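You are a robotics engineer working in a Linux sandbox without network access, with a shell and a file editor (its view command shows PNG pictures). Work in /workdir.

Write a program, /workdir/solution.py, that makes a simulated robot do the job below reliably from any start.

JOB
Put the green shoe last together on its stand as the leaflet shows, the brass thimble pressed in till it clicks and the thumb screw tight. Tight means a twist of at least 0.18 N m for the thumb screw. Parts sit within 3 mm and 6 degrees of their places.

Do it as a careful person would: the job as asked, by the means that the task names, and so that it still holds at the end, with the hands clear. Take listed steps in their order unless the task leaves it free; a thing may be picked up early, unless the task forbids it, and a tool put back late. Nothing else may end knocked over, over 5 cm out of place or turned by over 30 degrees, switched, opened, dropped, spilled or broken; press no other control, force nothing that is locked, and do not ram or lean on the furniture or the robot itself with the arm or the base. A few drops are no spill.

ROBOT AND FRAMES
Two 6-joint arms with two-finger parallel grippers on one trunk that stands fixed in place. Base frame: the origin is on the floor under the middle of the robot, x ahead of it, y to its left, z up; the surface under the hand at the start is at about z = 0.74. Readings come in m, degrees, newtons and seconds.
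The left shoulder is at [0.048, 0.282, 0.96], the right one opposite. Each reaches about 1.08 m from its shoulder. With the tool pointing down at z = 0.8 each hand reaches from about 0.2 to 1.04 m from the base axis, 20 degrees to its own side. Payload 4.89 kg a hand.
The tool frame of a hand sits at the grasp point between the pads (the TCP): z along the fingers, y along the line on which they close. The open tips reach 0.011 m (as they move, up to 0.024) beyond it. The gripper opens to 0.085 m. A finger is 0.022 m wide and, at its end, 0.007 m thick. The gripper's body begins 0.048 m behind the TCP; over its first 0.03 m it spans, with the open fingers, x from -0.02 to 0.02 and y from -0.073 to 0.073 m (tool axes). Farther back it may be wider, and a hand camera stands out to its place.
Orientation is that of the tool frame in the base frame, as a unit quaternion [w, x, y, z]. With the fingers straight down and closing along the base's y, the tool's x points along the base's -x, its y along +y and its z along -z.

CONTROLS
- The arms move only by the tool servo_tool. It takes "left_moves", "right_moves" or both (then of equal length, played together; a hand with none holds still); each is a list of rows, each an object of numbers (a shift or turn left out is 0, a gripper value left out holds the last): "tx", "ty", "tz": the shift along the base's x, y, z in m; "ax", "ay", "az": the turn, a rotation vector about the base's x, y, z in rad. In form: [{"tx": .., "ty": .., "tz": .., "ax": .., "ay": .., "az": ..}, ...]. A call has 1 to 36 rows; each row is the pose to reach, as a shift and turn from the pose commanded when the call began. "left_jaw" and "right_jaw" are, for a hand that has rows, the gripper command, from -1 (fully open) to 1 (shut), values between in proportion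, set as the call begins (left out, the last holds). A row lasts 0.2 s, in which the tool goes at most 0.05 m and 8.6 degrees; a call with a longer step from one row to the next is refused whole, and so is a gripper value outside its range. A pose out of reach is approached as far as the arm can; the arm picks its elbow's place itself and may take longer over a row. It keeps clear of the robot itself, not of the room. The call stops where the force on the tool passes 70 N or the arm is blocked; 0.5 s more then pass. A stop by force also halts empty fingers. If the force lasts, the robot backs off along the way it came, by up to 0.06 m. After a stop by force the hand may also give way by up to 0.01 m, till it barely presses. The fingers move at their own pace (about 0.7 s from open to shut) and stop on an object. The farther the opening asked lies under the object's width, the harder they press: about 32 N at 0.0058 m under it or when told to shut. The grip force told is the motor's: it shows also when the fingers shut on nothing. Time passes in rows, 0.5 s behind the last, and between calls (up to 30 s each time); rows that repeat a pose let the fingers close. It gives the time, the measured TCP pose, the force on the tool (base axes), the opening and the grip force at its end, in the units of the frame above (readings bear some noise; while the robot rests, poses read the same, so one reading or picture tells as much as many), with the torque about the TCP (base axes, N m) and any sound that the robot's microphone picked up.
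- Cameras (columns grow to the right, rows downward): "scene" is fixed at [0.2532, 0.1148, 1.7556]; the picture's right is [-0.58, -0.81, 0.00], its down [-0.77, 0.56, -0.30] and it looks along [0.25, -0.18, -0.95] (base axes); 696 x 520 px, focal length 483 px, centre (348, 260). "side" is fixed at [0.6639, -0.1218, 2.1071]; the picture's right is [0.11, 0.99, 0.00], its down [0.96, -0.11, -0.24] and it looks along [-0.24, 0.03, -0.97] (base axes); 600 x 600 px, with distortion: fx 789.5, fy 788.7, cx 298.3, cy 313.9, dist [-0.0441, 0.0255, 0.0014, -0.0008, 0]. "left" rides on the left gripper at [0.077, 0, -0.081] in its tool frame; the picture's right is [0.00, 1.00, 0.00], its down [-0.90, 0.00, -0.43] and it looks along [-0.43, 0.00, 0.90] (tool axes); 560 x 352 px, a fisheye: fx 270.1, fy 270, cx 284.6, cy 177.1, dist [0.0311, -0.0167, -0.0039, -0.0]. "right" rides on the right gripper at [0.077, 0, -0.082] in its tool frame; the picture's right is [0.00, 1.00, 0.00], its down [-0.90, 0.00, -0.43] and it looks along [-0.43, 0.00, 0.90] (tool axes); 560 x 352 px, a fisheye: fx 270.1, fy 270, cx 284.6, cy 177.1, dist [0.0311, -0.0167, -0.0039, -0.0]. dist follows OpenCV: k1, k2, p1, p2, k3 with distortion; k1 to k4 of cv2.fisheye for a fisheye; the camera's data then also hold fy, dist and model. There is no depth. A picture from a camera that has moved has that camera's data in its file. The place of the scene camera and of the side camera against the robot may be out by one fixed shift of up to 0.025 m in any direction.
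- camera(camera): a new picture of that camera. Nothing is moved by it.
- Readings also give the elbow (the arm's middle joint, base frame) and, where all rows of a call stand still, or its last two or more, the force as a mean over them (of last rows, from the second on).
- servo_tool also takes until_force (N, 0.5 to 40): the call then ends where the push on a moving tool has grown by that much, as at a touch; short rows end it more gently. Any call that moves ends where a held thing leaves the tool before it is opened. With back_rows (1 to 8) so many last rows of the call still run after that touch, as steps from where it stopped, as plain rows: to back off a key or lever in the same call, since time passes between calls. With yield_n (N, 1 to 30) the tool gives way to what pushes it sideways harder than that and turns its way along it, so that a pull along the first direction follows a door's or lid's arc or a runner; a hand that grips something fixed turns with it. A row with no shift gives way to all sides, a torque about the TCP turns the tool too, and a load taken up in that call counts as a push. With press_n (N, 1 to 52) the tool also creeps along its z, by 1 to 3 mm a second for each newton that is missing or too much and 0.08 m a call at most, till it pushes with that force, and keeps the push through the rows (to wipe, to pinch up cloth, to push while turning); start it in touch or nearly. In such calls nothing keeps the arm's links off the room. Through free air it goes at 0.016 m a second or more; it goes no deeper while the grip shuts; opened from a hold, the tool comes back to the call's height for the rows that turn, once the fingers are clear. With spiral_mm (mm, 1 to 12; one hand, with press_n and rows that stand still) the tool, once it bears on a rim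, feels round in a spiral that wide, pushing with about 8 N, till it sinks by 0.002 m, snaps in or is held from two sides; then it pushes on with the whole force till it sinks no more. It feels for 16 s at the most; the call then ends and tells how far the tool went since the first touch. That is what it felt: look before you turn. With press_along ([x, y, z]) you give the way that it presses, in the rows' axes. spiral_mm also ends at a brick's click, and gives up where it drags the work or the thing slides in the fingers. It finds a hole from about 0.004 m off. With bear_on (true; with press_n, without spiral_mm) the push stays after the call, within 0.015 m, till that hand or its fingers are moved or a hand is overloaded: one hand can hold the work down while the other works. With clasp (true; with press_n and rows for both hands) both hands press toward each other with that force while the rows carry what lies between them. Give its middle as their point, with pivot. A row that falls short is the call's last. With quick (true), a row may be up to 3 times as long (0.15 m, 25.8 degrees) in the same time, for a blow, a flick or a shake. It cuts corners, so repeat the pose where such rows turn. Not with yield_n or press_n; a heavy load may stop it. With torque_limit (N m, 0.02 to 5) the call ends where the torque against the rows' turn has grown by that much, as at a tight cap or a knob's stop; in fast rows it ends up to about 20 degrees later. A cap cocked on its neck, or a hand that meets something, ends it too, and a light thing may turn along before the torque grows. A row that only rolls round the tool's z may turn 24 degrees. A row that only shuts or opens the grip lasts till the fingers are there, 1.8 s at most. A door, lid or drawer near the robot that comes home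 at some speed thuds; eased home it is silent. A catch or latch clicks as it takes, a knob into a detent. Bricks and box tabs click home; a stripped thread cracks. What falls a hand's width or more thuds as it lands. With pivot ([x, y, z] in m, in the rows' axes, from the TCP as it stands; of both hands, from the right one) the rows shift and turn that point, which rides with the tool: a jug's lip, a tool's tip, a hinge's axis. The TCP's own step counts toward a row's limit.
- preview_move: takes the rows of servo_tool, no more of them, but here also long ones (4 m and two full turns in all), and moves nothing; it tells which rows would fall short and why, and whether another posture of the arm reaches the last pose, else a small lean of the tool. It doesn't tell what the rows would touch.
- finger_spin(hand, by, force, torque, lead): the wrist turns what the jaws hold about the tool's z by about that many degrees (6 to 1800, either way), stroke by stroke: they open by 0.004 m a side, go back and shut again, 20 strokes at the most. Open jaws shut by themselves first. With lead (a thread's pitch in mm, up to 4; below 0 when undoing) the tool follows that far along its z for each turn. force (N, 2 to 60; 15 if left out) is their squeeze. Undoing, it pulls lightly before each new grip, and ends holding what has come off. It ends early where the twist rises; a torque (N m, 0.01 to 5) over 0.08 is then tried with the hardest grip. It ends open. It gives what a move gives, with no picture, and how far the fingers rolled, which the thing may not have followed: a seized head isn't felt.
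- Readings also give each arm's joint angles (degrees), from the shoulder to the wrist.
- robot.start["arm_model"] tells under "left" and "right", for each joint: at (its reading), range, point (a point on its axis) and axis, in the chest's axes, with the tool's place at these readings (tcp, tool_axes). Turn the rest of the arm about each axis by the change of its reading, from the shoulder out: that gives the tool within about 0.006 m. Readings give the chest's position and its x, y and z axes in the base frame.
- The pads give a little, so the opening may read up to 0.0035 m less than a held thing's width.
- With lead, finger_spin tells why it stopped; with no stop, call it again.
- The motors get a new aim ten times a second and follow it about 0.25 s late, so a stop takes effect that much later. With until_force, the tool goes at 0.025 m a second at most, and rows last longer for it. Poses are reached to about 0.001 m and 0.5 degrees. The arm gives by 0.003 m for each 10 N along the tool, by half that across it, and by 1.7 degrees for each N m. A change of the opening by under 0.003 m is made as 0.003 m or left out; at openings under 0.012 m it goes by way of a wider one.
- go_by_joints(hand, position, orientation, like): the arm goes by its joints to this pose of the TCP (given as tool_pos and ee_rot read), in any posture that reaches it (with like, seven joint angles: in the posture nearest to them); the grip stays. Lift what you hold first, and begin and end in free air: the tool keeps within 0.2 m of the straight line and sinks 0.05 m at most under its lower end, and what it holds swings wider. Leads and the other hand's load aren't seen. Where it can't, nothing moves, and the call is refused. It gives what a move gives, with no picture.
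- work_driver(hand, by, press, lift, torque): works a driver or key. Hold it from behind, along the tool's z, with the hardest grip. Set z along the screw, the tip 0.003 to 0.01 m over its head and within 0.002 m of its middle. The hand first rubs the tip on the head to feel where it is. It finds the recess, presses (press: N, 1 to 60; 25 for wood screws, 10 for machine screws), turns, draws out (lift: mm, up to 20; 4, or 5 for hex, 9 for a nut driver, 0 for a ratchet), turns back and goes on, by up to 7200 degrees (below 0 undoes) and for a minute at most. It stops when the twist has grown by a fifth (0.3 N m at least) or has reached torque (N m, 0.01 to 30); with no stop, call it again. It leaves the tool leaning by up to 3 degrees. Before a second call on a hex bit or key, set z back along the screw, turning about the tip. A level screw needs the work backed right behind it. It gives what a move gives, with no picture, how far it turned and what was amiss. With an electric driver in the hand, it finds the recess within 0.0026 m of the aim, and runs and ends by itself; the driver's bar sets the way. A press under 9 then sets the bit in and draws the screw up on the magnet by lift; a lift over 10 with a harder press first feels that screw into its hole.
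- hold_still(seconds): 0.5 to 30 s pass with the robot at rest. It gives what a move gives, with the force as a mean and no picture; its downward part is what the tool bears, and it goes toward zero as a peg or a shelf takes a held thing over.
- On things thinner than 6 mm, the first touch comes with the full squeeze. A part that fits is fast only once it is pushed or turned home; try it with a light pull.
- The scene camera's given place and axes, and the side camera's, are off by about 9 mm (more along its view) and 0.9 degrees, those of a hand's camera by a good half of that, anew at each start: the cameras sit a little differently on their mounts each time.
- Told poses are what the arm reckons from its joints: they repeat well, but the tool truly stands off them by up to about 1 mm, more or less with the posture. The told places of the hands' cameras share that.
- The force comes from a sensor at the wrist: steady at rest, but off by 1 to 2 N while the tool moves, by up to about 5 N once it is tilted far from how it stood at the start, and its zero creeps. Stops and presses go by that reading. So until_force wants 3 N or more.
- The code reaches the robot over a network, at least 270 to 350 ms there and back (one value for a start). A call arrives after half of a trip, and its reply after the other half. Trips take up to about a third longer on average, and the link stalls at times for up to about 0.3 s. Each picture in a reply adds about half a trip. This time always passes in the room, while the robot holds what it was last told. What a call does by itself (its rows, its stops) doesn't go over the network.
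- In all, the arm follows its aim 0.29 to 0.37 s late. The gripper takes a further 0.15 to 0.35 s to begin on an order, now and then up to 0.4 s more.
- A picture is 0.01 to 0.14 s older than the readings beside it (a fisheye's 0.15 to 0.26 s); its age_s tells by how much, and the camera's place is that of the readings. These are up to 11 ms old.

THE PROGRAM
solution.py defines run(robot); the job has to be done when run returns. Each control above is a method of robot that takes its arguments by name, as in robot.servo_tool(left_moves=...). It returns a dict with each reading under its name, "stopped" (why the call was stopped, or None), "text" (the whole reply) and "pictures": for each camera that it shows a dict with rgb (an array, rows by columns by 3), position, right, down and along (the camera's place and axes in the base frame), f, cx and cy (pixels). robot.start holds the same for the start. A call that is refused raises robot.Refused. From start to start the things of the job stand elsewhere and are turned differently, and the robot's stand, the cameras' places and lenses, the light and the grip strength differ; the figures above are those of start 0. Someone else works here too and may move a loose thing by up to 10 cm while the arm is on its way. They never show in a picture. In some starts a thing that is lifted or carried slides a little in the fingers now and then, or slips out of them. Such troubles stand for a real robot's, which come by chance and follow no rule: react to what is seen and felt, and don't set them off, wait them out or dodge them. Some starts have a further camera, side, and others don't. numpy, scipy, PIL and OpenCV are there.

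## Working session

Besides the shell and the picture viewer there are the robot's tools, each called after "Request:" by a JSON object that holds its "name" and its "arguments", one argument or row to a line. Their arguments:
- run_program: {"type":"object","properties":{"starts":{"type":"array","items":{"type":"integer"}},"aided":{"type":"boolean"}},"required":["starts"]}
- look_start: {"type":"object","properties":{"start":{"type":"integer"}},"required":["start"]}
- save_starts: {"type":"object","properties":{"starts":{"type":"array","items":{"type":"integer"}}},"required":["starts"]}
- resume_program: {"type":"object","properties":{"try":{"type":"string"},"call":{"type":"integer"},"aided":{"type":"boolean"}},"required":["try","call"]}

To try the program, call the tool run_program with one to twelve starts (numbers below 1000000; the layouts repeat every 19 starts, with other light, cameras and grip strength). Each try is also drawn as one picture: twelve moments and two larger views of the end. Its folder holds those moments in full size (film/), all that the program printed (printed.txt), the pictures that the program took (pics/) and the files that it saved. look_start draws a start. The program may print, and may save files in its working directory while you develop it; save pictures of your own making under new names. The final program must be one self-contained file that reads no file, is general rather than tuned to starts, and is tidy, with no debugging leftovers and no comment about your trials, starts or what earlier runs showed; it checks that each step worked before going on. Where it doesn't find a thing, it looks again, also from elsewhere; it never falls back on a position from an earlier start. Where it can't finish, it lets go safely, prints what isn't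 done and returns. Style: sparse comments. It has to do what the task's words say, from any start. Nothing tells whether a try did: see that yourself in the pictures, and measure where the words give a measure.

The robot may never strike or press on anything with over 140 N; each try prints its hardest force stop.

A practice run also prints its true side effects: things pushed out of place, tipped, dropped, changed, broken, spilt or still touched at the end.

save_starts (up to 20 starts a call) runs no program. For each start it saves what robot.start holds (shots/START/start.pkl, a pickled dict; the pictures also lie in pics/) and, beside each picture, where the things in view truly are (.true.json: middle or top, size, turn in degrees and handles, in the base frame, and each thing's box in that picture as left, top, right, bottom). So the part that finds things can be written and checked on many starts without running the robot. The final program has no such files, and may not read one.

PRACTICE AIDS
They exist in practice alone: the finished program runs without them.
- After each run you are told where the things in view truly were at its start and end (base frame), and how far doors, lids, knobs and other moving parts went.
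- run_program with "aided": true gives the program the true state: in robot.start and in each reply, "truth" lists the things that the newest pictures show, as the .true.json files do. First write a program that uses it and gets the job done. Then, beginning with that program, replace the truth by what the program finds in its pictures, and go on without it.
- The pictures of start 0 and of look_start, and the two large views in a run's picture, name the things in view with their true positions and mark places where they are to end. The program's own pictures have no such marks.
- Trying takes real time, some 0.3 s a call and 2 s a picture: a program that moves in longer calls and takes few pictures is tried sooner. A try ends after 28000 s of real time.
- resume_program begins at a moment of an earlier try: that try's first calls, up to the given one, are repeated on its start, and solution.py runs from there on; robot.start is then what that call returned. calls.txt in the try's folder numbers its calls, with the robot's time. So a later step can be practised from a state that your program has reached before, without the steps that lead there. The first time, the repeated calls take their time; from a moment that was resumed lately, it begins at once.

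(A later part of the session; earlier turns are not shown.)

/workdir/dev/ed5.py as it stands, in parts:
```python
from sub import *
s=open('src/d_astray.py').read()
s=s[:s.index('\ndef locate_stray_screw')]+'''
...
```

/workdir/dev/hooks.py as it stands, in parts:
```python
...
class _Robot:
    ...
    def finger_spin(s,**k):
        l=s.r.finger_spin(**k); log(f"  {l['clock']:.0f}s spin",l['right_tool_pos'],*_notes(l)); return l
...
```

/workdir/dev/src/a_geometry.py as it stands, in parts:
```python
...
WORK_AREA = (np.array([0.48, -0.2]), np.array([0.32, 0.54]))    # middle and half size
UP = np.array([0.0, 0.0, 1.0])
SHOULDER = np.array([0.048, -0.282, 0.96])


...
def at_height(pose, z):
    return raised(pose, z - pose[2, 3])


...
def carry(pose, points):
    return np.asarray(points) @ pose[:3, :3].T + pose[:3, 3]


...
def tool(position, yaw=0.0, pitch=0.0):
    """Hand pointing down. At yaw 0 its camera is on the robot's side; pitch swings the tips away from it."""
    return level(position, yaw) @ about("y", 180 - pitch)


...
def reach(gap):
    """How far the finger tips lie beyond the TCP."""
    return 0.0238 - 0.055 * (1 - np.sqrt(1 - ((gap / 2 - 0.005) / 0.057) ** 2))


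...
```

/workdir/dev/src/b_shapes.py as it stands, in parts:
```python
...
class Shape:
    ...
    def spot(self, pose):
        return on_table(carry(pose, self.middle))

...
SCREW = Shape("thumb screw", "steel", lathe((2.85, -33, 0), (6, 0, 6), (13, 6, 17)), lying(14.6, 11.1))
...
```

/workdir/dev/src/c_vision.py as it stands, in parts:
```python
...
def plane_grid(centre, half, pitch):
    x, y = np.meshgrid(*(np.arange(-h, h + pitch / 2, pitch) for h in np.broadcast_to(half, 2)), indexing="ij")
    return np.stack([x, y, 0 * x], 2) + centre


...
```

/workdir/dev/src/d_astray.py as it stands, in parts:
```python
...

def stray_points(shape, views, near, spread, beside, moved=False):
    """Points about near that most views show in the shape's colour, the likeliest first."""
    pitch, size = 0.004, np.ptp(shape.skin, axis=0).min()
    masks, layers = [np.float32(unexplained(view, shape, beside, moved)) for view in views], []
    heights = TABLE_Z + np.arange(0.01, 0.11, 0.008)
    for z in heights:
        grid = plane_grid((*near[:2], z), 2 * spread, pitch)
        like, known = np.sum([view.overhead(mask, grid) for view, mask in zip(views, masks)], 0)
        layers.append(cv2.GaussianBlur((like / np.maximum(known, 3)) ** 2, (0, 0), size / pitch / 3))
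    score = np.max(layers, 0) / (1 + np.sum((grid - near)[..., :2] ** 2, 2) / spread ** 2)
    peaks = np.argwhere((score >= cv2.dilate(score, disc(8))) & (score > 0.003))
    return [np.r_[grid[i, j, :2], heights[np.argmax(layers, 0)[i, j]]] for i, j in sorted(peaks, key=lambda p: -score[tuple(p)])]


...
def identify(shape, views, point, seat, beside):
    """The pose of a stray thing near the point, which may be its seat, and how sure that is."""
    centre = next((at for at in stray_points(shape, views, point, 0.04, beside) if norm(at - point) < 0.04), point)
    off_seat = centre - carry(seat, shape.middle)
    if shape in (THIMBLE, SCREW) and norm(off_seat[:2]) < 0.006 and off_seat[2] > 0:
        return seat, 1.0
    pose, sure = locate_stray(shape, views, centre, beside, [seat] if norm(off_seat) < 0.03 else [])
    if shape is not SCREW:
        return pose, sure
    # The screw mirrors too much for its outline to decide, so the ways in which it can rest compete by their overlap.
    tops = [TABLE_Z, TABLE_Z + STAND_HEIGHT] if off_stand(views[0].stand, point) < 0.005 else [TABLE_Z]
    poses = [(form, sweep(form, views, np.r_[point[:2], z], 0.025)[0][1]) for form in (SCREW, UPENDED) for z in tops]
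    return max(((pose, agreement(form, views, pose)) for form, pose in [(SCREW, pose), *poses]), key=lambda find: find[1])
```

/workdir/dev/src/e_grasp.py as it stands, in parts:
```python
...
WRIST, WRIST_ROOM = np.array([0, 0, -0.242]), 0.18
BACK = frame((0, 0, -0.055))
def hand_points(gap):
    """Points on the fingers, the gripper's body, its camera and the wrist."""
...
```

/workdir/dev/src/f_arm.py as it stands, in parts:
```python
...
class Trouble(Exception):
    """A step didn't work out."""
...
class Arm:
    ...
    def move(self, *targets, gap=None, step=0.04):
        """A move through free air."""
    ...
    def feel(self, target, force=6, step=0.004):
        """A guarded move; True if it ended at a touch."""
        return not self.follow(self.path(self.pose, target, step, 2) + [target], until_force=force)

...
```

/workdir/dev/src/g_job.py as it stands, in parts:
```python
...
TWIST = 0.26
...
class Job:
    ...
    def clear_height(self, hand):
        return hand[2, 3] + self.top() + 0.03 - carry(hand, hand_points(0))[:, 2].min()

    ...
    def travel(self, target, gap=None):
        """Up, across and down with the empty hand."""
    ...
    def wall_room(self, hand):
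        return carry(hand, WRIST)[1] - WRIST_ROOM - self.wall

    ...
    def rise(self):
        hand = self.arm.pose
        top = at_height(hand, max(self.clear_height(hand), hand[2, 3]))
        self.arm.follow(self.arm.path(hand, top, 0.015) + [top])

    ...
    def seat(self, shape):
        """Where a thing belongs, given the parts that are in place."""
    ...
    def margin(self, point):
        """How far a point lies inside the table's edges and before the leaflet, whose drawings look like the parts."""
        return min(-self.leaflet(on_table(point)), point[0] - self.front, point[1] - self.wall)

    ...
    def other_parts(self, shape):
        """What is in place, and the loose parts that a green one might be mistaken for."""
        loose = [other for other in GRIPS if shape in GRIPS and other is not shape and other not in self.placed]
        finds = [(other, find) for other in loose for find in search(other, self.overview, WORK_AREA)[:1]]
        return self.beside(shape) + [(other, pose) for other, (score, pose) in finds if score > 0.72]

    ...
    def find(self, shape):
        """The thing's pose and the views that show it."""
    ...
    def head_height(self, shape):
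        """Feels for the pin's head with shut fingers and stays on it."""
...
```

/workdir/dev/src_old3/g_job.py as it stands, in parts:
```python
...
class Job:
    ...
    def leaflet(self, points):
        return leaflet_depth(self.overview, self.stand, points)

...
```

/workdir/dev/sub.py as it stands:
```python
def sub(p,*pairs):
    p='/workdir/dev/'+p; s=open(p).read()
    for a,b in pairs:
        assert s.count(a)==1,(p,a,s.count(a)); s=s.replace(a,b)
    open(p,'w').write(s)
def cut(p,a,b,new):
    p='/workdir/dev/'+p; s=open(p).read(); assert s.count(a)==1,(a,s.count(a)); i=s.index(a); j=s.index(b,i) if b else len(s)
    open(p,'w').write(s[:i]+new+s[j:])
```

```bash
cd /workdir/dev && cat src/g_job.py
```

```text
# ---------------------------------------------------------------- the job

# Where the finger tips go on a green part (mm), the hand's turn on it, its width there, and how far it slides home.
Grip = namedtuple("Grip", "point turn width way", defaults=[0])
GRIPS = {FOREPART: Grip((-1.3, 32.5, 6), 90, 0.080, 0.016), HEEL: Grip((1, -70.7, 36), 0, 0.0775, 0.034),
         INSTEP: Grip((3.8, -9, 35.5), 90, 0.046, 0.012)}
WAISTS = {FOREPART: Grip((4, -14, 20), 90, 0.053), HEEL: Grip((0, -64, 25), 90, 0.052)}
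# The part that takes a pin, its head's middle, width and offset on the pads, its shaft's length and how deep it is put.
Pin = namedtuple("Pin", "part head width aside length depth")
PINS = {THIMBLE: Pin(HEEL, 0.0045, 0.020, 0.0045, 0.026, 0.014), SCREW: Pin(INSTEP, 0.0115, 0.026, 0.002, 0.033, 0.029)}
# How each thing may shift (mm) and turn (degrees) between the pads, in the hand's axes.
SLIDES = {FOREPART: (0.7, 0.4, 5, 1, 6, 1), HEEL: (0.7, 0.3, 5, 0.5, 3, 0.3), INSTEP: (0.3, 0.3, 5, 0.5, 3, 0.5)}
SURE = {FOREPART: 0.65, HEEL: 0.65, INSTEP: 0.65, THIMBLE: 0.5, SCREW: 0.33}
SURVEYS = ([(0.62, -0.38), (0.62, -0.12), (0.62, 0.12), (0.40, 0.12), (0.40, -0.12), (0.40, -0.38)],
           [(0.56, -0.39), (0.56, -0.2), (0.56, 0.0), (0.56, 0.22), (0.36, 0.22), (0.36, 0.0), (0.36, -0.26)])
HOVER_Z = 0.845
TWIST = 0.26
MOST_TROUBLES = 16


def facing(yaw):
    """Of the two hand yaws that close along one line, the one that keeps the camera off the leaflet."""
    return (yaw + 90) % 180 - 90


def aim(point, distance, yaw, pitch):
    """Hand pose that puts the camera at that distance from the point, looking at it."""
    hand = tool((0, 0, 0), yaw, pitch)
    return frame(point - carry(hand, (0.077 - 0.43 * distance, 0, -0.082 + 0.903 * distance))) @ hand


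def grasp_pose(grip, pose, flip=0):
    return tool(carry(pose, np.array(grip.point) * MM) + reach(grip.width) * UP, facing(heading(pose[:3, 0]) + grip.turn) + flip)


def slanted_grasp(shape, pose):
    """Takes a lying pin by its head at a slant, so that the hand can stand it up."""
    pin, slant = PINS[shape], tool((0, 0, 0), shape.yaw(pose), -40)
    return frame(carry(pose, pin.head * UP) - carry(slant, (-pin.aside, 0, reach(pin.width) - 0.0055))) @ slant


def hover(shape, pose):
    return tool((*shape.spot(pose)[:2], HOVER_Z), facing(shape.yaw(pose) + (GRIPS[shape].turn if shape in GRIPS else 0)))


def rests_on_table(shape, pose):
    low = carry(pose, shape.skin)[:, 2].min() - TABLE_Z
    return abs(low) < 0.004 and abs(np.arccos(np.clip(pose[2, 2], -1, 1)) - np.arccos(shape.rest[2, 2])) < 8 * DEG


class Job:
    def __init__(self, robot):
        self.robot, self.arm, self.camera = robot, Arm(robot, "right"), Camera()
        self.overview, self.first_surveys = [], {}
        self.stand = self.leaflet = self.room = None
        self.front = self.wall = -np.inf
        self.placed, self.astray = {}, {}
        self.load = self.grip = None
        self.clicked = self.tight = self.centred = False
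        self.failed_grasps = []

    # ------------------------------------------------------------ getting about and looking

    def look(self):
        picture = self.robot.camera(camera="right")["pictures"]["right"]
        return View(self.camera, picture, self.arm.pose, self.arm.gap, self.stand)

    def top(self):
        """Height of the tallest thing but the leaflet."""
        tops = [carry(pose, shape.skin)[:, 2].max() for shape, pose in self.placed.items()]
        return max([0.83 if self.astray else 0.8, *tops])

    def clear_height(self, hand):
        return hand[2, 3] + self.top() + 0.03 - carry(hand, hand_points(0))[:, 2].min()

    def carrying_height(self, hand):
        points = carry(hand, np.r_[hand_points(self.arm.gap), carry(self.grip, self.load.skin)])
        bare, cluttered = (TABLE_Z, BLOCK_Z) if self.load in PINS else (TABLE_Z + 0.015, self.top())
        under = np.select([off_stand(self.stand, points) < 0.016, self.room(points) < 0.016], [self.top(), cluttered], bare)
        return hand[2, 3] + (under - points[:, 2]).max() + 0.014

    def route(self, target, step):
        """The way to a target: clear of the wall, and sideways only on the robot's side of the stand's middle."""
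        start, limit = self.arm.pose, 0.42 if self.stand is None else self.stand[0, 3] - 0.02
        corners = [start, *(frame((min(limit - pose[0, 3], 0), 0, 0)) @ pose for pose in (start, target)), target]
        return [start, *(frame((0, max(-self.wall_room(pose), 0), 0)) @ pose for pose in self.arm.through(corners, step))]

    def travel(self, target, gap=None):
        """Up, across and down with the empty hand."""
        shift, way = difference(target, self.arm.pose), []
        if norm(shift[:2]) > 0.03 or norm(shift[3:]) > 30 * DEG:
            way = self.route(target, 0.038)
            height = max(map(self.clear_height, way))
            way = [at_height(pose, max(pose[2, 3], height)) for pose in way]
        self.arm.move(*way, target, gap=gap)

    def convey(self, target):
        """Carries the load no higher than what lies under it asks for, so that it can't fall far."""
        way = self.route(target, 0.02)
        needs, rows = np.array([self.carrying_height(pose) for pose in way]), np.arange(len(way))
        heights = (needs - 0.018 * np.abs(rows[:, None] - rows)).max(1)
        self.arm.move(*map(at_height, way, heights), target, step=0.028)

    def wall_room(self, hand):
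        return carry(hand, WRIST)[1] - WRIST_ROOM - self.wall

    def has_room(self, hand):
        return self.wall_room(hand) >= 0 and self.leaflet(carry(hand, hand_points(0.08))).max() < 0

    def can_go(self, hand):
        return self.has_room(hand) and self.arm.can_reach(hand)

    def rise(self):
        hand = self.arm.pose
        top = at_height(hand, max(self.clear_height(hand), hand[2, 3]))
        self.arm.follow(self.arm.path(hand, top, 0.015) + [top])

    def make_room(self):
        left = Arm(self.robot, "left")
        for arm in (left, self.arm):
            x, y, z = arm.pose[:3, 3]
            arm.move(tool((x - 0.04, y, max(z, 1.06))), gap=0.085)
        left.move(tool((0.4, 0.55, 1.06)))

    def survey(self, pattern=0):
        if self.arm.pose[2, 3] < 1.03:
            self.travel(tool((0.40, -0.3, 1.045), 0, -10), gap=0.085)
        views = []
        for x, y in SURVEYS[pattern]:
            self.arm.move(tool((x, y, 1.045), 0, -10))
            views.append(self.look())
        for view, earlier in zip(views, self.first_surveys.setdefault(pattern, views)):
            view.earlier = earlier
        self.overview = views

    def look_around(self, point):
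        views = []
        for yaw, pitch in ((-80, -15), (-60, 18), (0, 20), (60, 18), (80, -15)):
            for hand in (aim(point, 0.24, yaw, pitch), aim(point, 0.24, yaw, 0)):
                rightmost = hand[1, 3] - self.wall_room(hand) + MM
                hand[:2, 3] = np.clip(hand[:2, 3], (0.28, rightmost), (self.stand[0, 3] + 0.05, 0.3))
                if self.can_go(hand):
                    with suppress(OutOfReach):
                        self.travel(hand, gap=0.085)
                    views.append(self.look())
                    break
        return views

    def calibrate(self):
        """Finds the stand and corrects the camera's mount on its white line."""
        self.camera.table_colour = table_colour(self.overview, (WORK_AREA[0], (0.18, 0.35)))
        for _, guess in search(STAND, self.overview, WORK_AREA)[:2]:
            views = []
            for yaw, pitch, along in ((0, 0, 0), (-80, -15, 0.04), (-80, 15, -0.04), (0, -20, 0), (80, 15, 0.04), (80, -15, -0.04)):
                self.arm.move(aim(carry(guess, (0, along, 0)), 0.25, yaw, pitch))
                views.append(self.look())
            turns = [fit_white_line(views[:1], guess @ about("z", turn)) for turn in (0, 180)]
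            stand, share = fit_white_line(views, max(turns, key=lambda t: t[1])[0], calibrate=True)
            if share > 0.7:
                self.stand, _ = fit_white_line(views + self.overview, stand, calibrate=True)
                self.front, self.wall = table_edges(self.overview)
                self.leaflet = leaflet_map(self.overview, self.stand)
                return
            self.camera.mount = np.eye(4)
        raise Trouble("the stand wasn't found")

    def beside(self, shape):
        return [(other, pose) for other, pose in self.placed.items() if other is not shape]

    def inspect(self):
        """Measures the green parts on the stand, looking along the last from both ends."""
        views, along = [], facing(STAND.yaw(self.stand))
        for yaw in sorted((along - 90, along + 90), key=lambda yaw: abs(yaw - tool_yaw(self.arm.pose))):
            self.travel(aim(carry(self.stand, (0, 0, 0.03)), 0.21, yaw, 0), gap=0.085)
            views.append(self.look())
        stand, share = fit(STAND, views, self.stand, (3, 3, 2, 0.2, 0.2, 2), beside=self.beside(STAND))
        if share < 0.5:
            raise Trouble("the stand has moved")
        self.stand = level((*stand[:2, 3], self.stand[2, 3]), STAND.yaw(stand))
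        for part in GRIPS:
            if part in self.placed and not (part is INSTEP and SCREW in self.placed):
                pose, share = refit(part, views, self.placed[part], (3, 3, 1, 0.3, 0.3, 3), beside=self.beside(part))
                if share > 0.45:
                    self.placed[part] = pose
                elif not self.astray:
                    self.astray[part] = carry(self.placed.pop(part), part.middle)
                    raise Trouble(f"the {part.name} isn't in its place")

    def seat(self, shape):
        """Where a thing belongs, given the parts that are in place."""
        if shape in PINS:
            part = PINS[shape].part
            x, y, _ = carry(self.placed[part], np.array(part.holes[0][1]) * MM)
            return frame((x, y, self.stand[2, 3] + TOP * MM + 0.0008))
        base = self.stand if shape is FOREPART else self.placed[FOREPART]
        return level((*base[:2, 3], self.stand[2, 3] + 0.0008), heading(base[:3, 0])) @ frame((0, 0.0003 * (shape is HEEL), 0))

    # ------------------------------------------------------------ finding things

    def look_closely(self, shape, guess):
        """Views from right above the thing, or from around it where the hand can't get there."""
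        hand, views = hover(shape, guess), []
        if not self.can_go(hand):
            return self.look_around(shape.spot(guess))
        for turn in (np.copysign(60, tool_yaw(hand)), 0) if shape in PINS else (0,):
            self.travel(hand @ about("z", turn), gap=0.075)
            views.append(self.look())
        return views

    def close_look(self, shape, guess):
        """Follows a guess until the shape is seen from close by: its pose and the views, or None."""
        for _ in range(3):
            spot = shape.spot(guess)
            views = self.on_free_table(spot) and self.look_closely(shape, guess)
            if not views:
                return None
            guess, sure = locate(shape, views, spot, 0.05 if shape is SCREW else 0.12)
            if sure < SURE[shape]:
                return None
            if norm(shape.spot(guess) - spot) < 0.015:
                return guess, views
        return None

    def margin(self, point):
        """How far a point lies inside the table's edges and before the leaflet, whose drawings look like the parts."""
        return min(-self.leaflet(on_table(point)), point[0] - self.front, point[1] - self.wall)

    def on_free_table(self, spot):
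        return self.margin(spot) > 0.007 and off_stand(self.stand, spot) > 0

    def find_resting(self, shape):
        guesses = [pose for _, pose in search(shape, self.overview, WORK_AREA) if self.on_free_table(shape.spot(pose))]
        for guess in guesses[:4]:
            if shape is SCREW:
                guess, sure = locate(shape, self.look_around(shape.spot(guess)), shape.spot(guess), 0.03)
                if sure < 0.25:
                    continue
            found = self.close_look(shape, guess)
            if found:
                return found
        return None

    def other_parts(self, shape):
        """What is in place, and the loose parts that a green one might be mistaken for."""
        loose = [other for other in GRIPS if shape in GRIPS and other is not shape and other not in self.placed]
        finds = [(other, find) for other in loose for find in search(other, self.overview, WORK_AREA)[:1]]
        return self.beside(shape) + [(other, pose) for other, (score, pose) in finds if score > 0.72]

    def examine(self, shape, points):
        """Looks for a thing in any attitude at these points: its pose and the views, or None."""
        best, others = (max(0.7 * SURE[shape], 0.3), None, None), self.other_parts(shape)
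        for point in points:
            views = self.look_around(point)
            if len(views) > 1:
                pose, sure = identify(shape, views, point, self.seat(shape), others)
                best = max(best, (sure, pose, views), key=lambda find: find[0])
            if best[0] > 0.55:
                break
        _, pose, views = best
        return views and (rests_on_table(shape, pose) and self.close_look(shape, pose) or (pose, views))

    def find_astray(self, shape):
        near, spread = (self.astray[shape], 0.18) if shape in self.astray else (self.stand[:3, 3], 0.25)
        points = stray_points(shape, self.overview, near, spread, self.other_parts(shape), moved=shape in self.astray)
        return self.examine(shape, [point for point in points if self.margin(point) > -0.005][:3])

    def find(self, shape):
        """The thing's pose and the views that show it."""
        ways = self.find_resting, self.find_astray
        for way in ways[::-1] if shape in self.astray else ways:
            found = way(shape)
            if found:
                return found
        raise Trouble(f"the {shape.name} wasn't found")

    # ------------------------------------------------------------ taking up and putting down

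    def close_on(self, shape, hand, width, slack=0.005):
        if self.arm.feel(hand, 6):
            raise Trouble(f"something is in the way to the {shape.name}")
        self.arm.jaws(0)
        if self.arm.empty or not width - slack < self.arm.gap < width + 0.005:
            self.arm.jaws(width + 0.012)
            raise Trouble(f"the fingers missed the {shape.name}")
        self.failed_grasps.clear()

    def is_untried(self, hand):
        steps = (difference(hand, other) for other in self.failed_grasps)
        return all(norm(step[:3]) > 0.012 or norm(step[3:]) > 18 * DEG for step in steps)

    def check_load(self):
        if self.arm.empty:
            raise Trouble(f"the {self.load.name} slipped out of the fingers")

    def lift(self, shape, pose):
        self.astray.pop(shape, None)
        self.load, self.grip = shape, inv(self.arm.pose) @ pose
        self.arm.move(raised(self.arm.pose, 0.015), step=0.005)
        self.check_load()

    def let_go(self):
        self.arm.jaws(min(self.arm.gap + 0.013, 0.085))
        self.load = None
        self.arm.move(self.arm.pose @ frame((0, 0, -0.035)), step=0.012)
        self.rise()

    def free_lane(self, spot, enough):
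        """The nearest strip of table with enough room for a thing and the slanting hand behind it."""
        xs, ys = np.arange(self.front + 0.1, self.stand[0, 3] + 0.01, 0.02), np.arange(self.wall + 0.24, 0.15, 0.02)
        lanes = [level((x, y, TABLE_Z), yaw) for x, y, yaw in box(xs, ys, (90, 55, 125, -55, -90))]
        strip = np.outer(np.linspace(-0.01, 0.08, 6), (1, 0, 0))
        lanes.sort(key=lambda lane: 0.05 * norm((lane[:3, 3] - spot)[:2]) - min(*self.room(carry(lane, strip)), enough))
        for lane in lanes:
            slant, upright = (lane @ tool(0.03 * UP, 0, pitch) for pitch in (-45, 0))
            hands = slant @ BACK, slant, upright
            if abs(wrist_turn(slant)) < 135 and all(map(self.has_room, hands)) and self.arm.can_reach(*hands):
                return Laying(lane, self.has_room)
        raise Trouble("there is no room on the table")

    def put_down(self, laying):
        """Lays the load in the lane and returns its pose as it was let go."""
        shape, (hand, _) = self.load, laying.best(self.load, self.grip, self.arm.gap)
        self.convey(raised(hand, 0.015))
        self.arm.feel(raised(hand, -0.002), 4, 0.002)
        self.check_load()
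        self.astray[shape] = shape.spot(hand @ self.grip)
        self.let_go()
        return hand @ self.grip

    def lay_out(self, shape, pose, heights, enough):
        """Takes up a thing however it lies and lays it on bare table as it should lie."""
        laying = self.free_lane(shape.spot(pose), enough)
        options = [(hand, width) for _, hand, width in grasps(shape, pose, heights, laying)
                   if self.wall_room(hand @ BACK) > 0 and self.is_untried(hand)]
        for hand, width in options[:60]:
            if self.arm.can_reach(hand @ BACK, hand):
                self.failed_grasps.append(hand)
                self.travel(hand @ BACK, gap=min(width + 0.011, 0.085))
                self.close_on(shape, hand, width, slack=width)
                self.lift(shape, pose)
                return self.put_down(laying)
        self.failed_grasps.clear()
        raise Trouble(f"the {shape.name} can't be grasped")

    def handy_grasp(self, shape, pose, heights):
        """The grasp from which a thing can go straight to its place, if it lies so."""
        if shape in GRIPS:
            hand = grasp_pose(GRIPS[shape], pose)
            if abs(wrist_turn(self.seat(shape) @ inv(pose) @ hand)) > 160:
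                hand = grasp_pose(GRIPS[shape], pose, 180)
        else:
            hand = slanted_grasp(shape, pose)
            if abs(wrist_turn(hand)) > 150 or crowding(hand, PINS[shape].width, heights) > 5:
                return None
        handy = rests_on_table(shape, pose) and self.is_untried(hand) and self.has_room(hand @ BACK)
        return hand if handy and self.arm.can_reach(hand @ BACK, hand) else None

    def is_seated(self, shape, pose):
        seat = self.seat(shape)
        miss = carry(pose, shape.middle) - carry(seat, shape.middle)
        if shape in PINS:
            return norm(miss[:2]) < 0.004 and abs(miss[2]) < 0.02 and pose[2, 2] > np.cos(12 * DEG)
        turn = difference(pose, seat)[3:] / DEG
        return (norm(miss[:2]) < (0.007 if shape is FOREPART else 0.0025) and abs(miss[2]) < 0.0025
                and norm(turn[:2]) < 3 and abs(turn[2]) < 6)

    def fetch(self, shape):
        """Takes a thing up, ready to go to its place. False if it turns out to be there already."""
        pose, views = self.find(shape)
        if self.is_seated(shape, pose):
            self.astray.pop(shape, None)
            self.placed[shape] = pose
            return False
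        for enough in (0.06 if shape in PINS else 0.08, 0.08, 0.09, 0.1):
            self.room = room_map(views + self.overview, (shape, pose), self.front)
            views += best_views(self.overview, shape.spot(pose), 3)
            heights = height_map(shape, pose, views, self.stand, self.beside(shape), self.leaflet)
            hand = self.handy_grasp(shape, pose, heights)
            if hand is not None:
                self.failed_grasps.append(hand)
                (self.take_pin if shape in PINS else self.take_part)(shape, pose, hand)
                return True
            laid = self.lay_out(shape, pose, heights, enough)
            found = (self.close_look(shape, shape.resting(shape.spot(laid), shape.yaw(laid)))
                     or self.examine(shape, [carry(laid, shape.middle)]))
            if not found:
                raise Trouble(f"the {shape.name} didn't stay as it was laid")
            pose, views = found
        raise Trouble(f"the {shape.name} doesn't lie handy")

    # ------------------------------------------------------------ the green parts

    def watch_load(self):
        """Keeps track of a part that slides or swings in the fingers."""
        self.check_load()
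        view = self.look()
        contact = view.hand @ frame((0, 0, reach(view.gap) - 0.003))
        pose, share = refit(self.load, [view], view.hand @ self.grip, SLIDES[self.load], contact)
        if share < 0.35:
            raise Trouble(f"the {self.load.name} sits askew in the fingers")
        self.grip = inv(view.hand) @ pose

    def take_part(self, shape, pose, hand):
        self.travel(at_height(hand, HOVER_Z), gap=GRIPS[shape].width + 0.018)
        self.close_on(shape, hand, GRIPS[shape].width)
        self.lift(shape, fit(shape, [self.look()], pose, (2, 2, 0.1, 0.2, 0.2, 3))[0])
        self.arm.move(raised(hand, 0.03), step=0.015)
        self.watch_load()

    def height_over(self, seat):
        return (carry(self.arm.pose @ self.grip, self.load.skin) - carry(seat, self.load.skin))[:, 2].max()

    def lower_home(self, seat):
        """Lowers the held part till it bears, feeling round if it catches; True if it got all the way down."""
        for feel_round in (False, True, False):
            if feel_round:
                self.arm.press(10, spiral_mm=3)
            else:
                self.arm.feel(raised(self.arm.pose, -self.height_over(seat) - 0.004), 6, 0.002)
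            self.watch_load()
            if self.height_over(seat) < 0.003:
                return True
        return False

    def fit_part(self, shape):
        if self.fetch(shape):
            seat = self.seat(shape)
            # The instep block comes down a little toward the toe, to pass the heel's front edge.
            way_in = seat @ frame((0, 0.002 * (shape is INSTEP), 0))
            self.convey(raised(way_in @ inv(self.grip), 0.042))
            for _ in range(2):
                self.watch_load()
                if not self.arm.feel(raised(way_in @ inv(self.grip), GRIPS[shape].way + 0.004), 6):
                    self.arm.settle(raised(seat @ inv(self.grip), GRIPS[shape].way + 0.002))
                if self.lower_home(seat):
                    break
                self.arm.move(raised(self.arm.pose, 0.04 - (self.arm.pose @ self.grip - seat)[2, 3]), step=0.005)
            else:
                raise Trouble(f"the {shape.name} didn't go home")
            self.placed[shape] = seat
            self.let_go()
        self.inspect()
        if shape is INSTEP:
            self.survey()

    def misfit(self, shape):
        """How far the ends of a part lie off their places."""
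        ends = shape.pieces[[0, -1]].mean(1)
        return norm((carry(self.placed[shape], ends) - carry(self.stand, ends))[:, :2], axis=1).max()

    def centre_last(self):
        """Shifts the last back onto the white line: tightening the screw tends to turn it."""
        self.inspect()
        for _ in range(4):
            shape = max(FOREPART, HEEL, key=self.misfit)
            if self.misfit(shape) < 0.0015:
                break
            hand, home = (grasp_pose(WAISTS[shape], pose) for pose in (self.placed[shape], self.stand))
            home = tool((*home[:2, 3], hand[2, 3]), tool_yaw(hand) + wrap(shape.yaw(self.stand) - shape.yaw(self.placed[shape])))
            self.travel(raised(hand, 0.07), gap=0.072)
            self.close_on(shape, hand, WAISTS[shape].width)
            self.arm.feel(home, 12, 0.001)
            self.let_go()
            self.placed[shape] = self.stand.copy()
            self.inspect()
        if max(map(self.misfit, (FOREPART, HEEL))) > 0.0028:
            raise Trouble("the last lies off the white line")
        self.centred = True

    # ------------------------------------------------------------ thimble and screw

    def take_pin(self, shape, pose, hand):
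        width = PINS[shape].width
        self.travel(raised(hand @ frame((0, 0, -0.03)), 0.02), gap=width + 0.014)
        self.arm.move(hand @ frame((0, 0, -0.02)))
        self.close_on(shape, hand, width)
        self.lift(shape, pose)
        self.grip[1, 3] = 0

    def set_pin(self, shape):
        if shape in self.placed or not self.fetch(shape):
            return
        seat, pin = self.seat(shape), PINS[shape]
        slant = tool((0, 0, 0), 0, -np.arctan2(self.grip[0, 2], -self.grip[2, 2]) / DEG)
        entry = frame(seat[:3, 3] + pin.length * UP - carry(slant, self.grip[:3, 3])) @ slant
        self.convey(raised(entry, 0.015))
        self.check_load()
        self.arm.settle(raised(entry, 0.002))
        self.arm.feel(raised(entry, -pin.depth), 4, 0.002)
        for options in ({}, {"spiral_mm": 4}):
            if self.arm.pose[2, 3] > entry[2, 3] - 0.006:
                self.arm.press(8, **options)
        self.check_load()
        if self.arm.pose[2, 3] > entry[2, 3] - 0.006:
            raise Trouble(f"the {shape.name} didn't find its hole")
        self.placed[shape] = seat
        self.let_go()

    def head_height(self, shape):
        """Feels for the pin's head with shut fingers and stays on it."""
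        mouth = self.seat(shape)[:3, 3]
        self.travel(tool(mouth + 0.07 * UP), gap=0)
        if not self.arm.feel(tool(mouth + (0.004 + reach(0)) * UP), 4, 0.002):
            self.astray[shape] = self.placed.pop(shape)[:3, 3]
            raise Trouble(f"the {shape.name} isn't in its hole")
        return self.arm.pose[2, 3] - reach(0) - mouth[2]

    def press_thimble(self):
        self.set_pin(THIMBLE)
        self.head_height(THIMBLE)
        for force in (12, 20, 28, 36, 44):
            self.arm.press(force, 8)
            if any(sound in self.arm.reply["text"].partition("heard")[2] for sound in ("snap", "click")):
                break
        else:
            if self.arm.pose[2, 3] - reach(0) - self.seat(THIMBLE)[2, 3] > 0.0086:
                raise Trouble("the thimble didn't click")
        self.clicked = True
        self.rise()
        self.inspect()

    def tighten_screw(self):
        self.set_pin(SCREW)
        mouth, height = self.seat(SCREW)[:3, 3], self.head_height(SCREW)
        self.arm.move(tool(mouth + 0.06 * UP), gap=0.04)
        self.close_on(SCREW, tool(mouth + (height - 0.011 + reach(0.026)) * UP), 0.026)
        for _ in range(6):
            self.arm.reply = self.robot.finger_spin(hand="right", by=1200, lead=1, torque=TWIST)
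            if "rose to the torque" in self.arm.reply["text"]:
                break
        else:
            raise Trouble("the thumb screw doesn't get tight")
        self.rise()
        height = self.head_height(SCREW)
        self.rise()
        if height > 0.018:
            raise Trouble("the thumb screw is jammed")
        self.tight = True

    # ------------------------------------------------------------ the whole

    def steps_left(self):
        steps = [(self.stand is not None, "stand found", self.calibrate),
                 *((part in self.placed, f"{part.name} in its place", partial(self.fit_part, part)) for part in GRIPS),
                 (self.clicked, "thimble pressed in", self.press_thimble),
                 (self.tight, "thumb screw tight", self.tighten_screw),
                 (self.centred, "last centred on the stand", self.centre_last)]
        return {name: step for done, name, step in steps if not done}

    def free_hand(self):
        shape = self.load
        if shape and self.arm.empty:
            self.load, self.astray[shape] = None, self.arm.pose[:3, 3]
            self.arm.jaws(0.04 if shape in PINS else 0.085)
        if self.load:
            self.put_down(self.free_lane(self.arm.pose[:3, 3], 0.08))
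        self.rise()

    def work(self, troubles):
        if not self.overview:
            self.make_room()
            self.survey(1)
        self.free_hand()
        self.survey(troubles % 2)
        if self.placed:
            self.inspect()
        while steps := self.steps_left():
            next(iter(steps.values()))()

    def withdraw(self):
        self.free_hand()
        if self.arm.pose[2, 3] < 1.0:
            self.travel(tool((0.40, -0.3, 1.0)), gap=0.085)


def run(robot):
    job = Job(robot)
    for troubles in range(MOST_TROUBLES):
        try:
            job.work(troubles)
            break
        except (Trouble, robot.Refused) as trouble:
            print(f"Trouble: {trouble}")
    try:
        job.withdraw()
    except (Trouble, robot.Refused) as trouble:
        print(f"Trouble: {trouble}")
    left = job.steps_left()
    print("Not done: " + ", ".join(left) if left else "The last is put together.")
```

```bash
cd /workdir/dev && cp -r src src_old5 && cat > /tmp/e1.py <<'EOF'
from sub import *
sub('src/d_astray.py',
 ('''def stray_points(shape, views, near, spread, beside, moved=False):
    """Points about near that most views show in the shape's colour, the likeliest first."""''',
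  '''def stray_points(shape, views, region, near, spread, beside, moved=False):
    """Points in the region that most views show in the shape's colour, first the likeliest and those about near."""'''),
 ('grid = plane_grid((*near[:2], z), 2 * spread, pitch)', 'grid = plane_grid((*region[0], z), region[1], pitch)'),
 ('''    centre = next((at for at in stray_points(shape, views, point, 0.04, beside) if norm(at - point) < 0.04), point)
''','''    points = stray_points(shape, views, (point[:2], 0.08), point, 0.04, beside)
    centre = next((at for at in points if norm(at - point) < 0.04), point)
'''))
sub('src/a_geometry.py',
 ('SHOULDER = np.array([0.048, -0.282, 0.96])\n', 'SHOULDER, OTHER_SHOULDER = np.array([(0.048, -0.282, 0.96), (0.048, 0.282, 0.96)])\n'))
sub('src/g_job.py',
 ('points = stray_points(shape, self.overview, near, spread, self.other_parts(shape), moved=shape in self.astray)',
  'points = stray_points(shape, self.overview, WORK_AREA, near, spread, self.other_parts(shape), shape in self.astray)'),
 ('''                best = max(best, (sure, pose, views), key=lambda find: find[0])
''','''                if sure > best[0] and self.margin(shape.spot(pose)) > 0.004:
                    best = sure, pose, views
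'''),
 ('''        return self.wall_room(hand) >= 0 and self.leaflet(carry(hand, hand_points(0.08))).max() < 0
''','''        return (self.wall_room(hand) >= 0 and self.leaflet(carry(hand, hand_points(0.08))).max() < 0
                and norm((carry(hand, WRIST) - OTHER_SHOULDER)[:2]) > 0.25)
'''),
 ('''    def close_on(self, shape, hand, width, slack=0.005):
''','''    def reach_for(self, shape, hand, width, slack=0.005):
        """Comes down on a thing among others, and closes on it."""
        self.failed_grasps.append(hand)
        back = hand @ BACK
        self.travel(at_height(back, max(back[2, 3], self.clear_height(back))), gap=min(width + 0.012, 0.085))
        if self.arm.feel(back, 6, 0.005):
            raise Trouble(f"something is in the way to the {shape.name}")
        self.close_on(shape, hand, width, slack)

    def close_on(self, shape, hand, width, slack=0.005):
'''),
 ('''                self.failed_grasps.append(hand)
                self.travel(hand @ BACK, gap=min(width + 0.011, 0.085))
                self.close_on(shape, hand, width, slack=width)
''','''                self.reach_for(shape, hand, width, slack=width)
'''),
 ('''            slant, upright = (lane @ tool(0.03 * UP, 0, pitch) for pitch in (-45, 0))
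''','''            slant, upright = (lane @ tool((ahead, 0, 0.03), 0, pitch) for ahead, pitch in ((0.04, -45), (0, 0)))
'''),
 ('''        mouth, height = self.seat(SCREW)[:3, 3], self.head_height(SCREW)
        self.arm.move(tool(mouth + 0.06 * UP), gap=0.04)
        self.close_on(SCREW, tool(mouth + (height - 0.011 + reach(0.026)) * UP), 0.026)
        for _ in range(6):
            self.arm.reply = self.robot.finger_spin(hand="right", by=1200, lead=1, torque=TWIST)
            if "rose to the torque" in self.arm.reply["text"]:
                break
        else:
            raise Trouble("the thumb screw doesn't get tight")
        self.rise()
        height''','''        mouth = self.seat(SCREW)[:3, 3]
        for _ in range(6):
            height = self.head_height(SCREW)
            self.arm.move(tool(mouth + 0.06 * UP), gap=0.04)
            self.close_on(SCREW, tool(mouth + (height - 0.011 + reach(0.026)) * UP), 0.026)
            self.arm.reply = spin = self.robot.finger_spin(hand="right", by=1200, lead=1, torque=TWIST)
            self.rise()
            if "rose to the torque" in spin["text"]:
                break
        else:
            raise Trouble("the thumb screw doesn't get tight")
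        height'''))
EOF
python /tmp/e1.py; cat hooks.py; cat r7.py; cat lg.sh; awk '$1+0>235 && $1+0<300' ../runs/032_start87/log.txt | cut -c1-200 | head -40
```

```text
# ---- development hooks
import pickle, sys, time
np.set_printoptions(suppress=True, linewidth=200, precision=2)
TN={STAND:'last stand',FOREPART:'last forepart',HEEL:'last heel',INSTEP:'instep block',THIMBLE:'last thimble',SCREW:'thumb screw'}
_LOG=open('log.txt','w',buffering=1); _print=print
def log(*a): _print(*a,file=_LOG)
def print(*a): log(">>>",*a); (str(a[0])[:7]=="Trouble") or _print(*a)
def six(a,b): return (difference(a,b)/np.repeat([MM,DEG],3)).round(1)
def who(n=2):
    f=sys._getframe(n); o=[]
    while f and len(o)<2:
        if 'self' in f.f_locals and isinstance(f.f_locals['self'],Job) and f.f_code.co_name[0]!='<': o.append(f.f_code.co_name)
        f=f.f_back
    return '<'.join(o)
_N=[0]; _J=[None]
def _look(self):
    _J[0]=self
    r=self.robot.camera(camera="right"); picture=r["pictures"]["right"]
    v=View(self.camera, picture, self.arm.pose, self.arm.gap, self.stand); v.n=_N[0]; _N[0]+=1; v.truth=r.get('truth')
    pickle.dump(dict(pic=picture,hand=v.hand,gap=v.gap,mount=self.camera.mount,colour=self.camera.table_colour,truth=r.get('truth'),who=who(),stand=self.stand,placed={k.name:p for k,p in self.placed.items()},load=self.load and self.load.name,grip=self.grip,overview=[o.n for o in self.overview if hasattr(o,'n')]),open(f'v{v.n:03d}.pkl','wb'))
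    x=''
    if self.load and r.get('truth'):
        for t in r['truth']:
            if t['name']==TN[self.load]: x=f"true in hand {(carry(inv(v.hand),t['centre'])*1e3).round(1)} tilt {t['tilt']} yaw-hand {wrap(t['yaw']-tool_yaw(v.hand)):.0f}"
    if x or not who().startswith(('survey','calib','insp','look_ar')): log(f'  look {v.n} {who()} {x}')
    return v
Job.look=_look
def _notes(l): return [x[:200] for x in l['text'].split('\n') if not x.startswith(('left_','right_','chest','clock','right joints','left joints')) and 'as much as was asked' not in x]
_follow=Arm.follow
def follow(self,poses,gap=None,**o):
    r=_follow(self,poses,gap,**o); l=self.reply; t=_notes(l)
    if (o and (not r or 'press_n' in o)) or t or not r or (gap==0 and len(poses)==6): log(f"  {l['clock']:.0f}s {who()} {list(o.values())[:1]}{' spiral' if 'spiral_mm' in o else ''} ok={r} off={six(self.pose,poses[-1])[:3]} z={self.pose[2,3]:.4f} F={self.reading('ft_force')} gap={self.gap}",*t, l['stopped'][:90] if not r and not o else '')
    return r
Arm.follow=follow
_fit=fit
def fit(shape,views,pose,spread,*a,**k):
    p,q=_fit(shape,views,pose,spread,*a,**k)
    if sys._getframe(1).f_code.co_name not in ('locate','locate_stray','<listcomp>','refit'):
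        c=frame(shape.pieces.mean((0,1))); S=_J[0].stand; w=who()
        log(f'  fit {shape.name} {w} share={q:.2f} change={six(inv(pose@c)@p@c,np.eye(4))}', f'on stand={six(inv(S)@p@c,c)}' if w.startswith('insp') else '')
        pickle.dump((shape.name,[v.n for v in views],pose,p,q),open('fits.pkl','ab'))
    return p,q
_refit=refit
def refit(shape,views,pose,*a,**k):
    p,q=_refit(shape,views,pose,*a,**k); c=frame(shape.pieces.mean((0,1))); S=_J[0].stand; w=who()
    log(f'  fit {shape.name} {w} share={q:.2f} change={six(inv(pose@c)@p@c,np.eye(4))}', f'on stand={six(inv(S)@p@c,c)}' if w.startswith('insp') else '')
    pickle.dump((shape.name,[v.n for v in views],pose,p,q),open('fits.pkl','ab')); return p,q
_locate=locate
def locate(shape,views,centre,radius,*a,**k):
    p,q=_locate(shape,views,centre,radius,*a,**k); log(f'  locate {shape.name} sure={q:.2f} at {(shape.spot(p)*1e3).round(1)} yaw {shape.yaw(p):.1f} moved {norm(shape.spot(p)-centre)*1e3:.0f}')
    pickle.dump((shape.name,[v.n for v in views],p,p,q),open('fits.pkl','ab')); return p,q
_search=search
def search(shape,views,region,*a,**k):
    f=_search(shape,views,region,*a,**k); log(f'  search {shape.name}',[(round(float(s),2),(shape.spot(p)[:2]*1e3).round().tolist()) for s,p in f[:4]]); return f
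_fwl=fit_white_line
def fit_white_line(views,stand,*a,**k):
    p,q=_fwl(views,stand,*a,**k); log(f'  line share={q:.2f} at {(p[:3,3]*1e3).round(1)} yaw {STAND.yaw(p):.1f} mount {six(views[0].camera.mount,np.eye(4))}'); return p,q
def _wrap(name):
    f=getattr(Job,name)
    def g(self,*a,**k):
        r=f(self,*a,**k); log(f'  {name} ->',np.round(float(r),4)); return r
    setattr(Job,name,g)
for _n in ('head_height','lower_home'): _wrap(_n)
_crowding=crowding
def crowding(*a):
    c=_crowding(*a)
    if sys._getframe(1).f_code.co_name=='handy_grasp': log(f'  crowding {c:.1f} yaw {tool_yaw(a[0]):.0f}')
    return c
_grasps=grasps
def grasps(shape,pose,*a):
    t=time.process_time(); o=_grasps(shape,pose,*a)
    log(f'  grasps {shape.name} n={len(o)} {time.process_time()-t:.1f}s',[(round(float(c)),round(float(tool_yaw(h))),round(float(np.arccos(np.clip(-h[2,2],-1,1))/DEG)),round(float(w*1e3))) for c,h,w in o[:4]]); return o
_id=identify
def identify(shape,views,point,*a):
    p,q=_id(shape,views,point,*a); log(f'  identify {shape.name} sure={q:.2f} middle {(carry(p,shape.middle)*1e3).round(1)} tilt {np.arccos(np.clip(p[2,2],-1,1))/DEG:.0f} views {[v.n for v in views]}',*[f"TRUE {t['centre']} tilt {t['tilt']}" for t in views[-1].truth or [] if t['name']==TN[shape]])
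    pickle.dump((shape.name,[v.n for v in views],p,p,q),open('fits.pkl','ab')); return p,q
_sp=stray_points
def stray_points(shape,views,near,*a,**k):
    o=_sp(shape,views,near,*a,**k); log(f'  stray_points {shape.name} near {(near*1e3).round()}',[(x*1e3).round().tolist() for x in o[:3]]); return o
_te=table_edges
def table_edges(v):
    o=_te(v); log('  edges',np.round(o,3)); return o
_fl=Job.free_lane
def free_lane(self,spot,enough):
    t=time.process_time(); o=_fl(self,spot,enough); log(f'  lane from {(spot[:2]*1e3).round()} to {(o.lane[:2,3]*1e3).round()} yaw {heading(o.lane[:3,0]):.0f} room {self.room(o.lane[None,:3,3])[0]:.3f} hands {len(o.hands)} {time.process_time()-t:.1f}s'); return o
Job.free_lane=free_lane
class _Robot:
    def __init__(s,r): s.r=r
    def __getattr__(s,n): return getattr(s.r,n)
    def finger_spin(s,**k):
        l=s.r.finger_spin(**k); log(f"  {l['clock']:.0f}s spin",l['right_tool_pos'],*_notes(l)); return l
_run=run
def run(robot): _run(_Robot(robot))
def restore(robot, run, n):
    job=Job(_Robot(robot)); _J[0]=job; import glob; run=glob.glob(f'/workdir/runs/{run}*')[0]; L=lambda k: pickle.load(open(f'{run}/v{k:03d}.pkl','rb')); d=L(n); SH={s.name:s for s in TN}
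    job.camera.mount=d['mount']; job.camera.table_colour=d['colour']; job.stand=d['stand']; job.placed={SH[s]:p for s,p in d['placed'].items()}
    job.load=SH.get(d['load']); job.grip=d['grip']
    job.overview=[View(job.camera,e['pic'],e['hand'],e['gap'],job.stand) for e in map(L,d['overview'])]; job.front,job.wall=table_edges(job.overview); job.leaflet=leaflet_map(job.overview,job.stand)
    V=[View(job.camera,e['pic'],e['hand'],e['gap'],None) for e in map(L,range(13))]; job.first_surveys={1:V[:7],0:V[7:]}; return job
def go(job,until=lambda job: False,most=5,first=1):
    class Done(Exception): pass
    sl=job.steps_left
    def steps():
        if until(job): raise Done
        return sl()
    job.steps_left=steps
    for troubles in range(first,first+most):
        try: job.work(troubles); break
        except Done: break
        except (Trouble, job.robot.Refused) as t: print(f"Trouble: {t}")
_convey=Job.convey; _D={THIMBLE:0,SCREW:0}; _rng=np.random.default_rng()
def convey(self,target):
    s=self.load
    if s not in _D or sys._getframe(1).f_code.co_name!='set_pin' or _D[s]>=2: return _convey(self,target)
    _D[s]+=1
    p=frame((_rng.uniform(-0.045,0.005),_rng.uniform(-0.04,0.04),0.0))@target@about('y',_rng.uniform(0,20))
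    if _rng.random()<0.25: p=frame((_rng.uniform(-0.004,0.004),_rng.uniform(-0.004,0.004),-0.005))@target
    _convey(self,p); self.arm.jaws(0.04); self.arm.move(raised(p,0.05)); self.arm.jaws(0); self.arm.reply['stopped']='left the tool'; raise Trouble('DROP')
Job.convey=convey
MOST_TROUBLES=11
#!/bin/bash
# compact log: lg.sh RUN [pattern]
python - "$@" <<'P'
import sys,re,glob
r=glob.glob(f'/workdir/runs/{sys.argv[1]}')+glob.glob(f'/workdir/runs/{sys.argv[1]}*'); L=open(r[0]+'/log.txt').read().split('\n')
pat=sys.argv[2] if len(sys.argv)>2 else '.'; lo=int(sys.argv[3]) if len(sys.argv)>3 else 0; hi=int(sys.argv[4]) if len(sys.argv)>4 else 9999
out=[]; k=0; last=-1
while k<len(L):
    l=L[k]
    m=re.match(r'  look (\d+)',l)
    if m: last=int(m[1])
    if re.match(r'  fit .* watch_load',l):
        g=[l]
        while k+1<len(L) and re.match(r'  fit .* watch_load',L[k+1]): k+=1; g.append(L[k])
        b=max(g,key=lambda x:float(re.search(r'share=(\S+)',x)[1]))
        if out and out[-1][1].startswith('  look'): out[-1][1]+=' | '+b[b.index('share'):]
    elif re.match(r'  look \d+ \S+ $',l) and 'watch' not in l or l.startswith(('  line','  lies_handy -> 1')) : pass
    else: out.append([last,l])
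    k+=1
for n,l in out:
    if re.search(pat,l) and lo<=n<=hi: print(re.sub(r'\s+',' ',l).replace('true in hand','T').replace('watch_load','w').replace('ok=True ','').replace('ok=False','STOP').replace('stopped in row','row')[:170])
P
  242s close_on<take_part [] ok=True off=[0. 0. 0.] z=0.7634 F=[0.0, -0.1, -0.1] gap=0.0463 
  264s lower_home<g [6] ok=False off=[0.7 0.5 8.3] z=0.8199 F=[-0.2, 0.8, 0.7] gap=0.046 
  274s lower_home<g [10] spiral ok=False off=[-1.1  6.2 -5. ] z=0.8149 F=[0.2, -1.1, 0.7] gap=0.0455 the right tool went since the first touch: [-0.0007, 0.0062, -0.0048] stopped in row 6 (right hand)Traceback (most recent call last):
  File "/tmp/e1.py", line 1, in <module>
    from sub import *
ModuleNotFoundError: No module named 'sub'
```

```bash
cd /workdir/dev && PYTHONPATH=. python /tmp/e1.py; sed -i 's/def stray_points(shape,views,near,\*a,\*\*k):/def stray_points(shape,views,region,near,*a,**k):/; s/o=_sp(shape,views,near,/o=_sp(shape,views,region,near,/' hooks.py; ./lg.sh 032_start87 'fit|lower_home|look.*T|look.*w' 0 50 | head -40; cat st.py | head -30
```

```text
 fit forepart take_part<fetch share=0.71 change=[ 0.6 -0.2 0.3 -0.3 0.1 -0.8] 
 look 21 w<take_part T [-6.6 1.2 -2.1] tilt 0 yaw-hand -90 | share=0.94 change=[-0.7 -0.4 0.6 -0.3 -0.5 0.3] 
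 look 22 w<fit_part T [-6.3 0.5 -2.3] tilt 0 yaw-hand -90 | share=0.90 change=[-0.6 0.1 0.6 0. 0. 0.1] 
 110s lower_home<g [6] STOP off=[0.4 0.2 5.1] z=0.7777 F=[0.3, 0.5, -2.4] gap=0.0796 
 look 23 w<lower_home T [-6.7 0.9 -2.3] tilt 0 yaw-hand -90 | share=0.79 change=[-0. -0.1 0.1 0. 0.1 -0.1] 
 lower_home -> 1.0
 fit stand inspect<fit_part share=1.00 change=[-0.1 0.2 -1.7 -0. -0. -0. ] on stand=[-0.1 0.2 -1.7 -0. -0. -0. ]
 fit forepart inspect<fit_part share=0.89 change=[ 0.2 1.3 0.1 0.3 -0. -0.5] on stand=[ 0.4 1.1 0.9 0.3 -0. -0.5]
 fit heel take_part<fetch share=0.96 change=[-0.2 -0. 0.1 -0. 0.3 -0.8] 
 look 31 w<take_part T [ 2.4 6.1 20. ] tilt 0 yaw-hand 0 | share=0.95 change=[-0.4 0. 0.3 0.1 -0.1 0.1] 
 look 32 w<fit_part T [ 2.6 5.6 20.2] tilt 1 yaw-hand -0 | share=0.90 change=[-1.4 -0. 0.1 0.2 0.3 0. ] 
 190s lower_home<g [6] STOP off=[ 0. 0. 36.8] z=0.8410 F=[0.1, 0.4, -2.1] gap=0.0788 
 look 33 w<lower_home T [ 2.3 5.7 20. ] tilt 1 yaw-hand -0 | share=0.93 change=[-0.4 -0.1 0.6 0.1 -0.1 0.1] 
 196s lower_home<g [10] spiral STOP off=[ 0.5 0.3 -32.9] z=0.8081 F=[-0.2, 0.2, -1.6] gap=0.0788 the right tool went since the first touch: [0.0, 0.0003, -0.0326] row 6 (
 look 34 w<lower_home T [ 2.6 6.1 20.1] tilt 0 yaw-hand -0 | share=0.96 change=[ 0.4 0.2 -0.3 -0. 0.2 0.1] 
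 lower_home -> 1.0
 fit stand inspect<fit_part share=0.99 change=[-0.1 0.1 -1.8 0.1 0. -0. ] on stand=[-0.1 0.1 -1.8 0.1 0. -0. ]
 fit forepart inspect<fit_part share=0.89 change=[-0.2 0.4 -0.2 0.2 0. -0.1] on stand=[ 0.2 1.5 0.7 0.4 0. -0.6]
 fit heel inspect<fit_part share=0.83 change=[ 0. 0.1 -0.1 -0.1 0. 1.1] on stand=[-0.6 1.5 0.7 -0.1 0. 0.6]
 fit instep block take_part<fetch share=0.70 change=[ 0.1 -0.6 0.1 -0. -0. -0.7] 
 look 39 w<take_part T [ 9.2 -2.5 9.5] tilt 1 yaw-hand 90 | share=0.95 change=[-0. 0.8 1.3 -0.1 -0.2 0.4] 
 look 40 w<fit_part T [ 8.7 -2.2 9.7] tilt 0 yaw-hand 90 | share=0.69 change=[-0.4 0.3 -1.3 -0.7 -0.2 0.1] 
 264s lower_home<g [6] STOP off=[0.7 0.5 8.3] z=0.8199 F=[-0.2, 0.8, 0.7] gap=0.046 
 look 41 w<lower_home T [ 7.1 -1.9 11.1] tilt 10 yaw-hand 90 | share=0.64 change=[-0.1 -1. -0. 7.9 0. 0.3] 
 274s lower_home<g [10] spiral STOP off=[-1.1 6.2 -5. ] z=0.8149 F=[0.2, -1.1, 0.7] gap=0.0455 the right tool went since the first touch: [-0.0007, 0.0062, -0.0048] row 6
 look 42 w<lower_home T [ 9.2 -2.4 10.2] tilt 0 yaw-hand 90 | share=0.46 change=[-0.3 0.7 -1.6 -6.4 -0.5 0. ] 
 lower_home -> 1.0
 fit stand inspect<fit_part share=1.00 change=[ 0.1 0. -2.1 0. 0. 0. ] on stand=[ 0.1 0. -2.1 0. 0. 0. ]
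 fit forepart inspect<fit_part share=0.84 change=[ 0.9 -4.1 0.3 -0. -0.1 0.3] on stand=[ 0.9 -2.6 1. 0.4 -0.1 -0.3]
 fit heel inspect<fit_part share=0.92 change=[-1.6 -4.1 0.1 -0.2 -0. -2.6] on stand=[-2.3 -2.7 0.8 -0.3 -0. -2.1]
 fit instep block inspect<fit_part share=1.00 change=[ 0.7 -4.7 -0.2 0. 0. 0. ] on stand=[ 0.2 -3.2 0.6 0. 0. -0.6]
# summary of runs: st.py NNN
import sys,glob,re
for r in sorted(sum((glob.glob(f'/workdir/runs/{a}*') for a in sys.argv[1:]),[])):
    L=open(r+'/log.txt').read().split('\n'); last=-1; o=[]
    for l in L:
        m=re.match(r'  look (\d+)',l)
        if m: last=m[1]
        if l.startswith('>>>'): o.append(f"[{last}] "+re.sub(r'the hand was stopped: stopped in row \d+ \(right hand\): ','',l[4:].replace('Trouble: ','')).replace('; the commanded pose is now the measured one','')[:70])
        if ' spiral' in l: o.append(f'[{last}] spiral:'+l.split()[1].split('<')[0])
    print(r.split('/')[-1],'; '.join(o)[:700])
```

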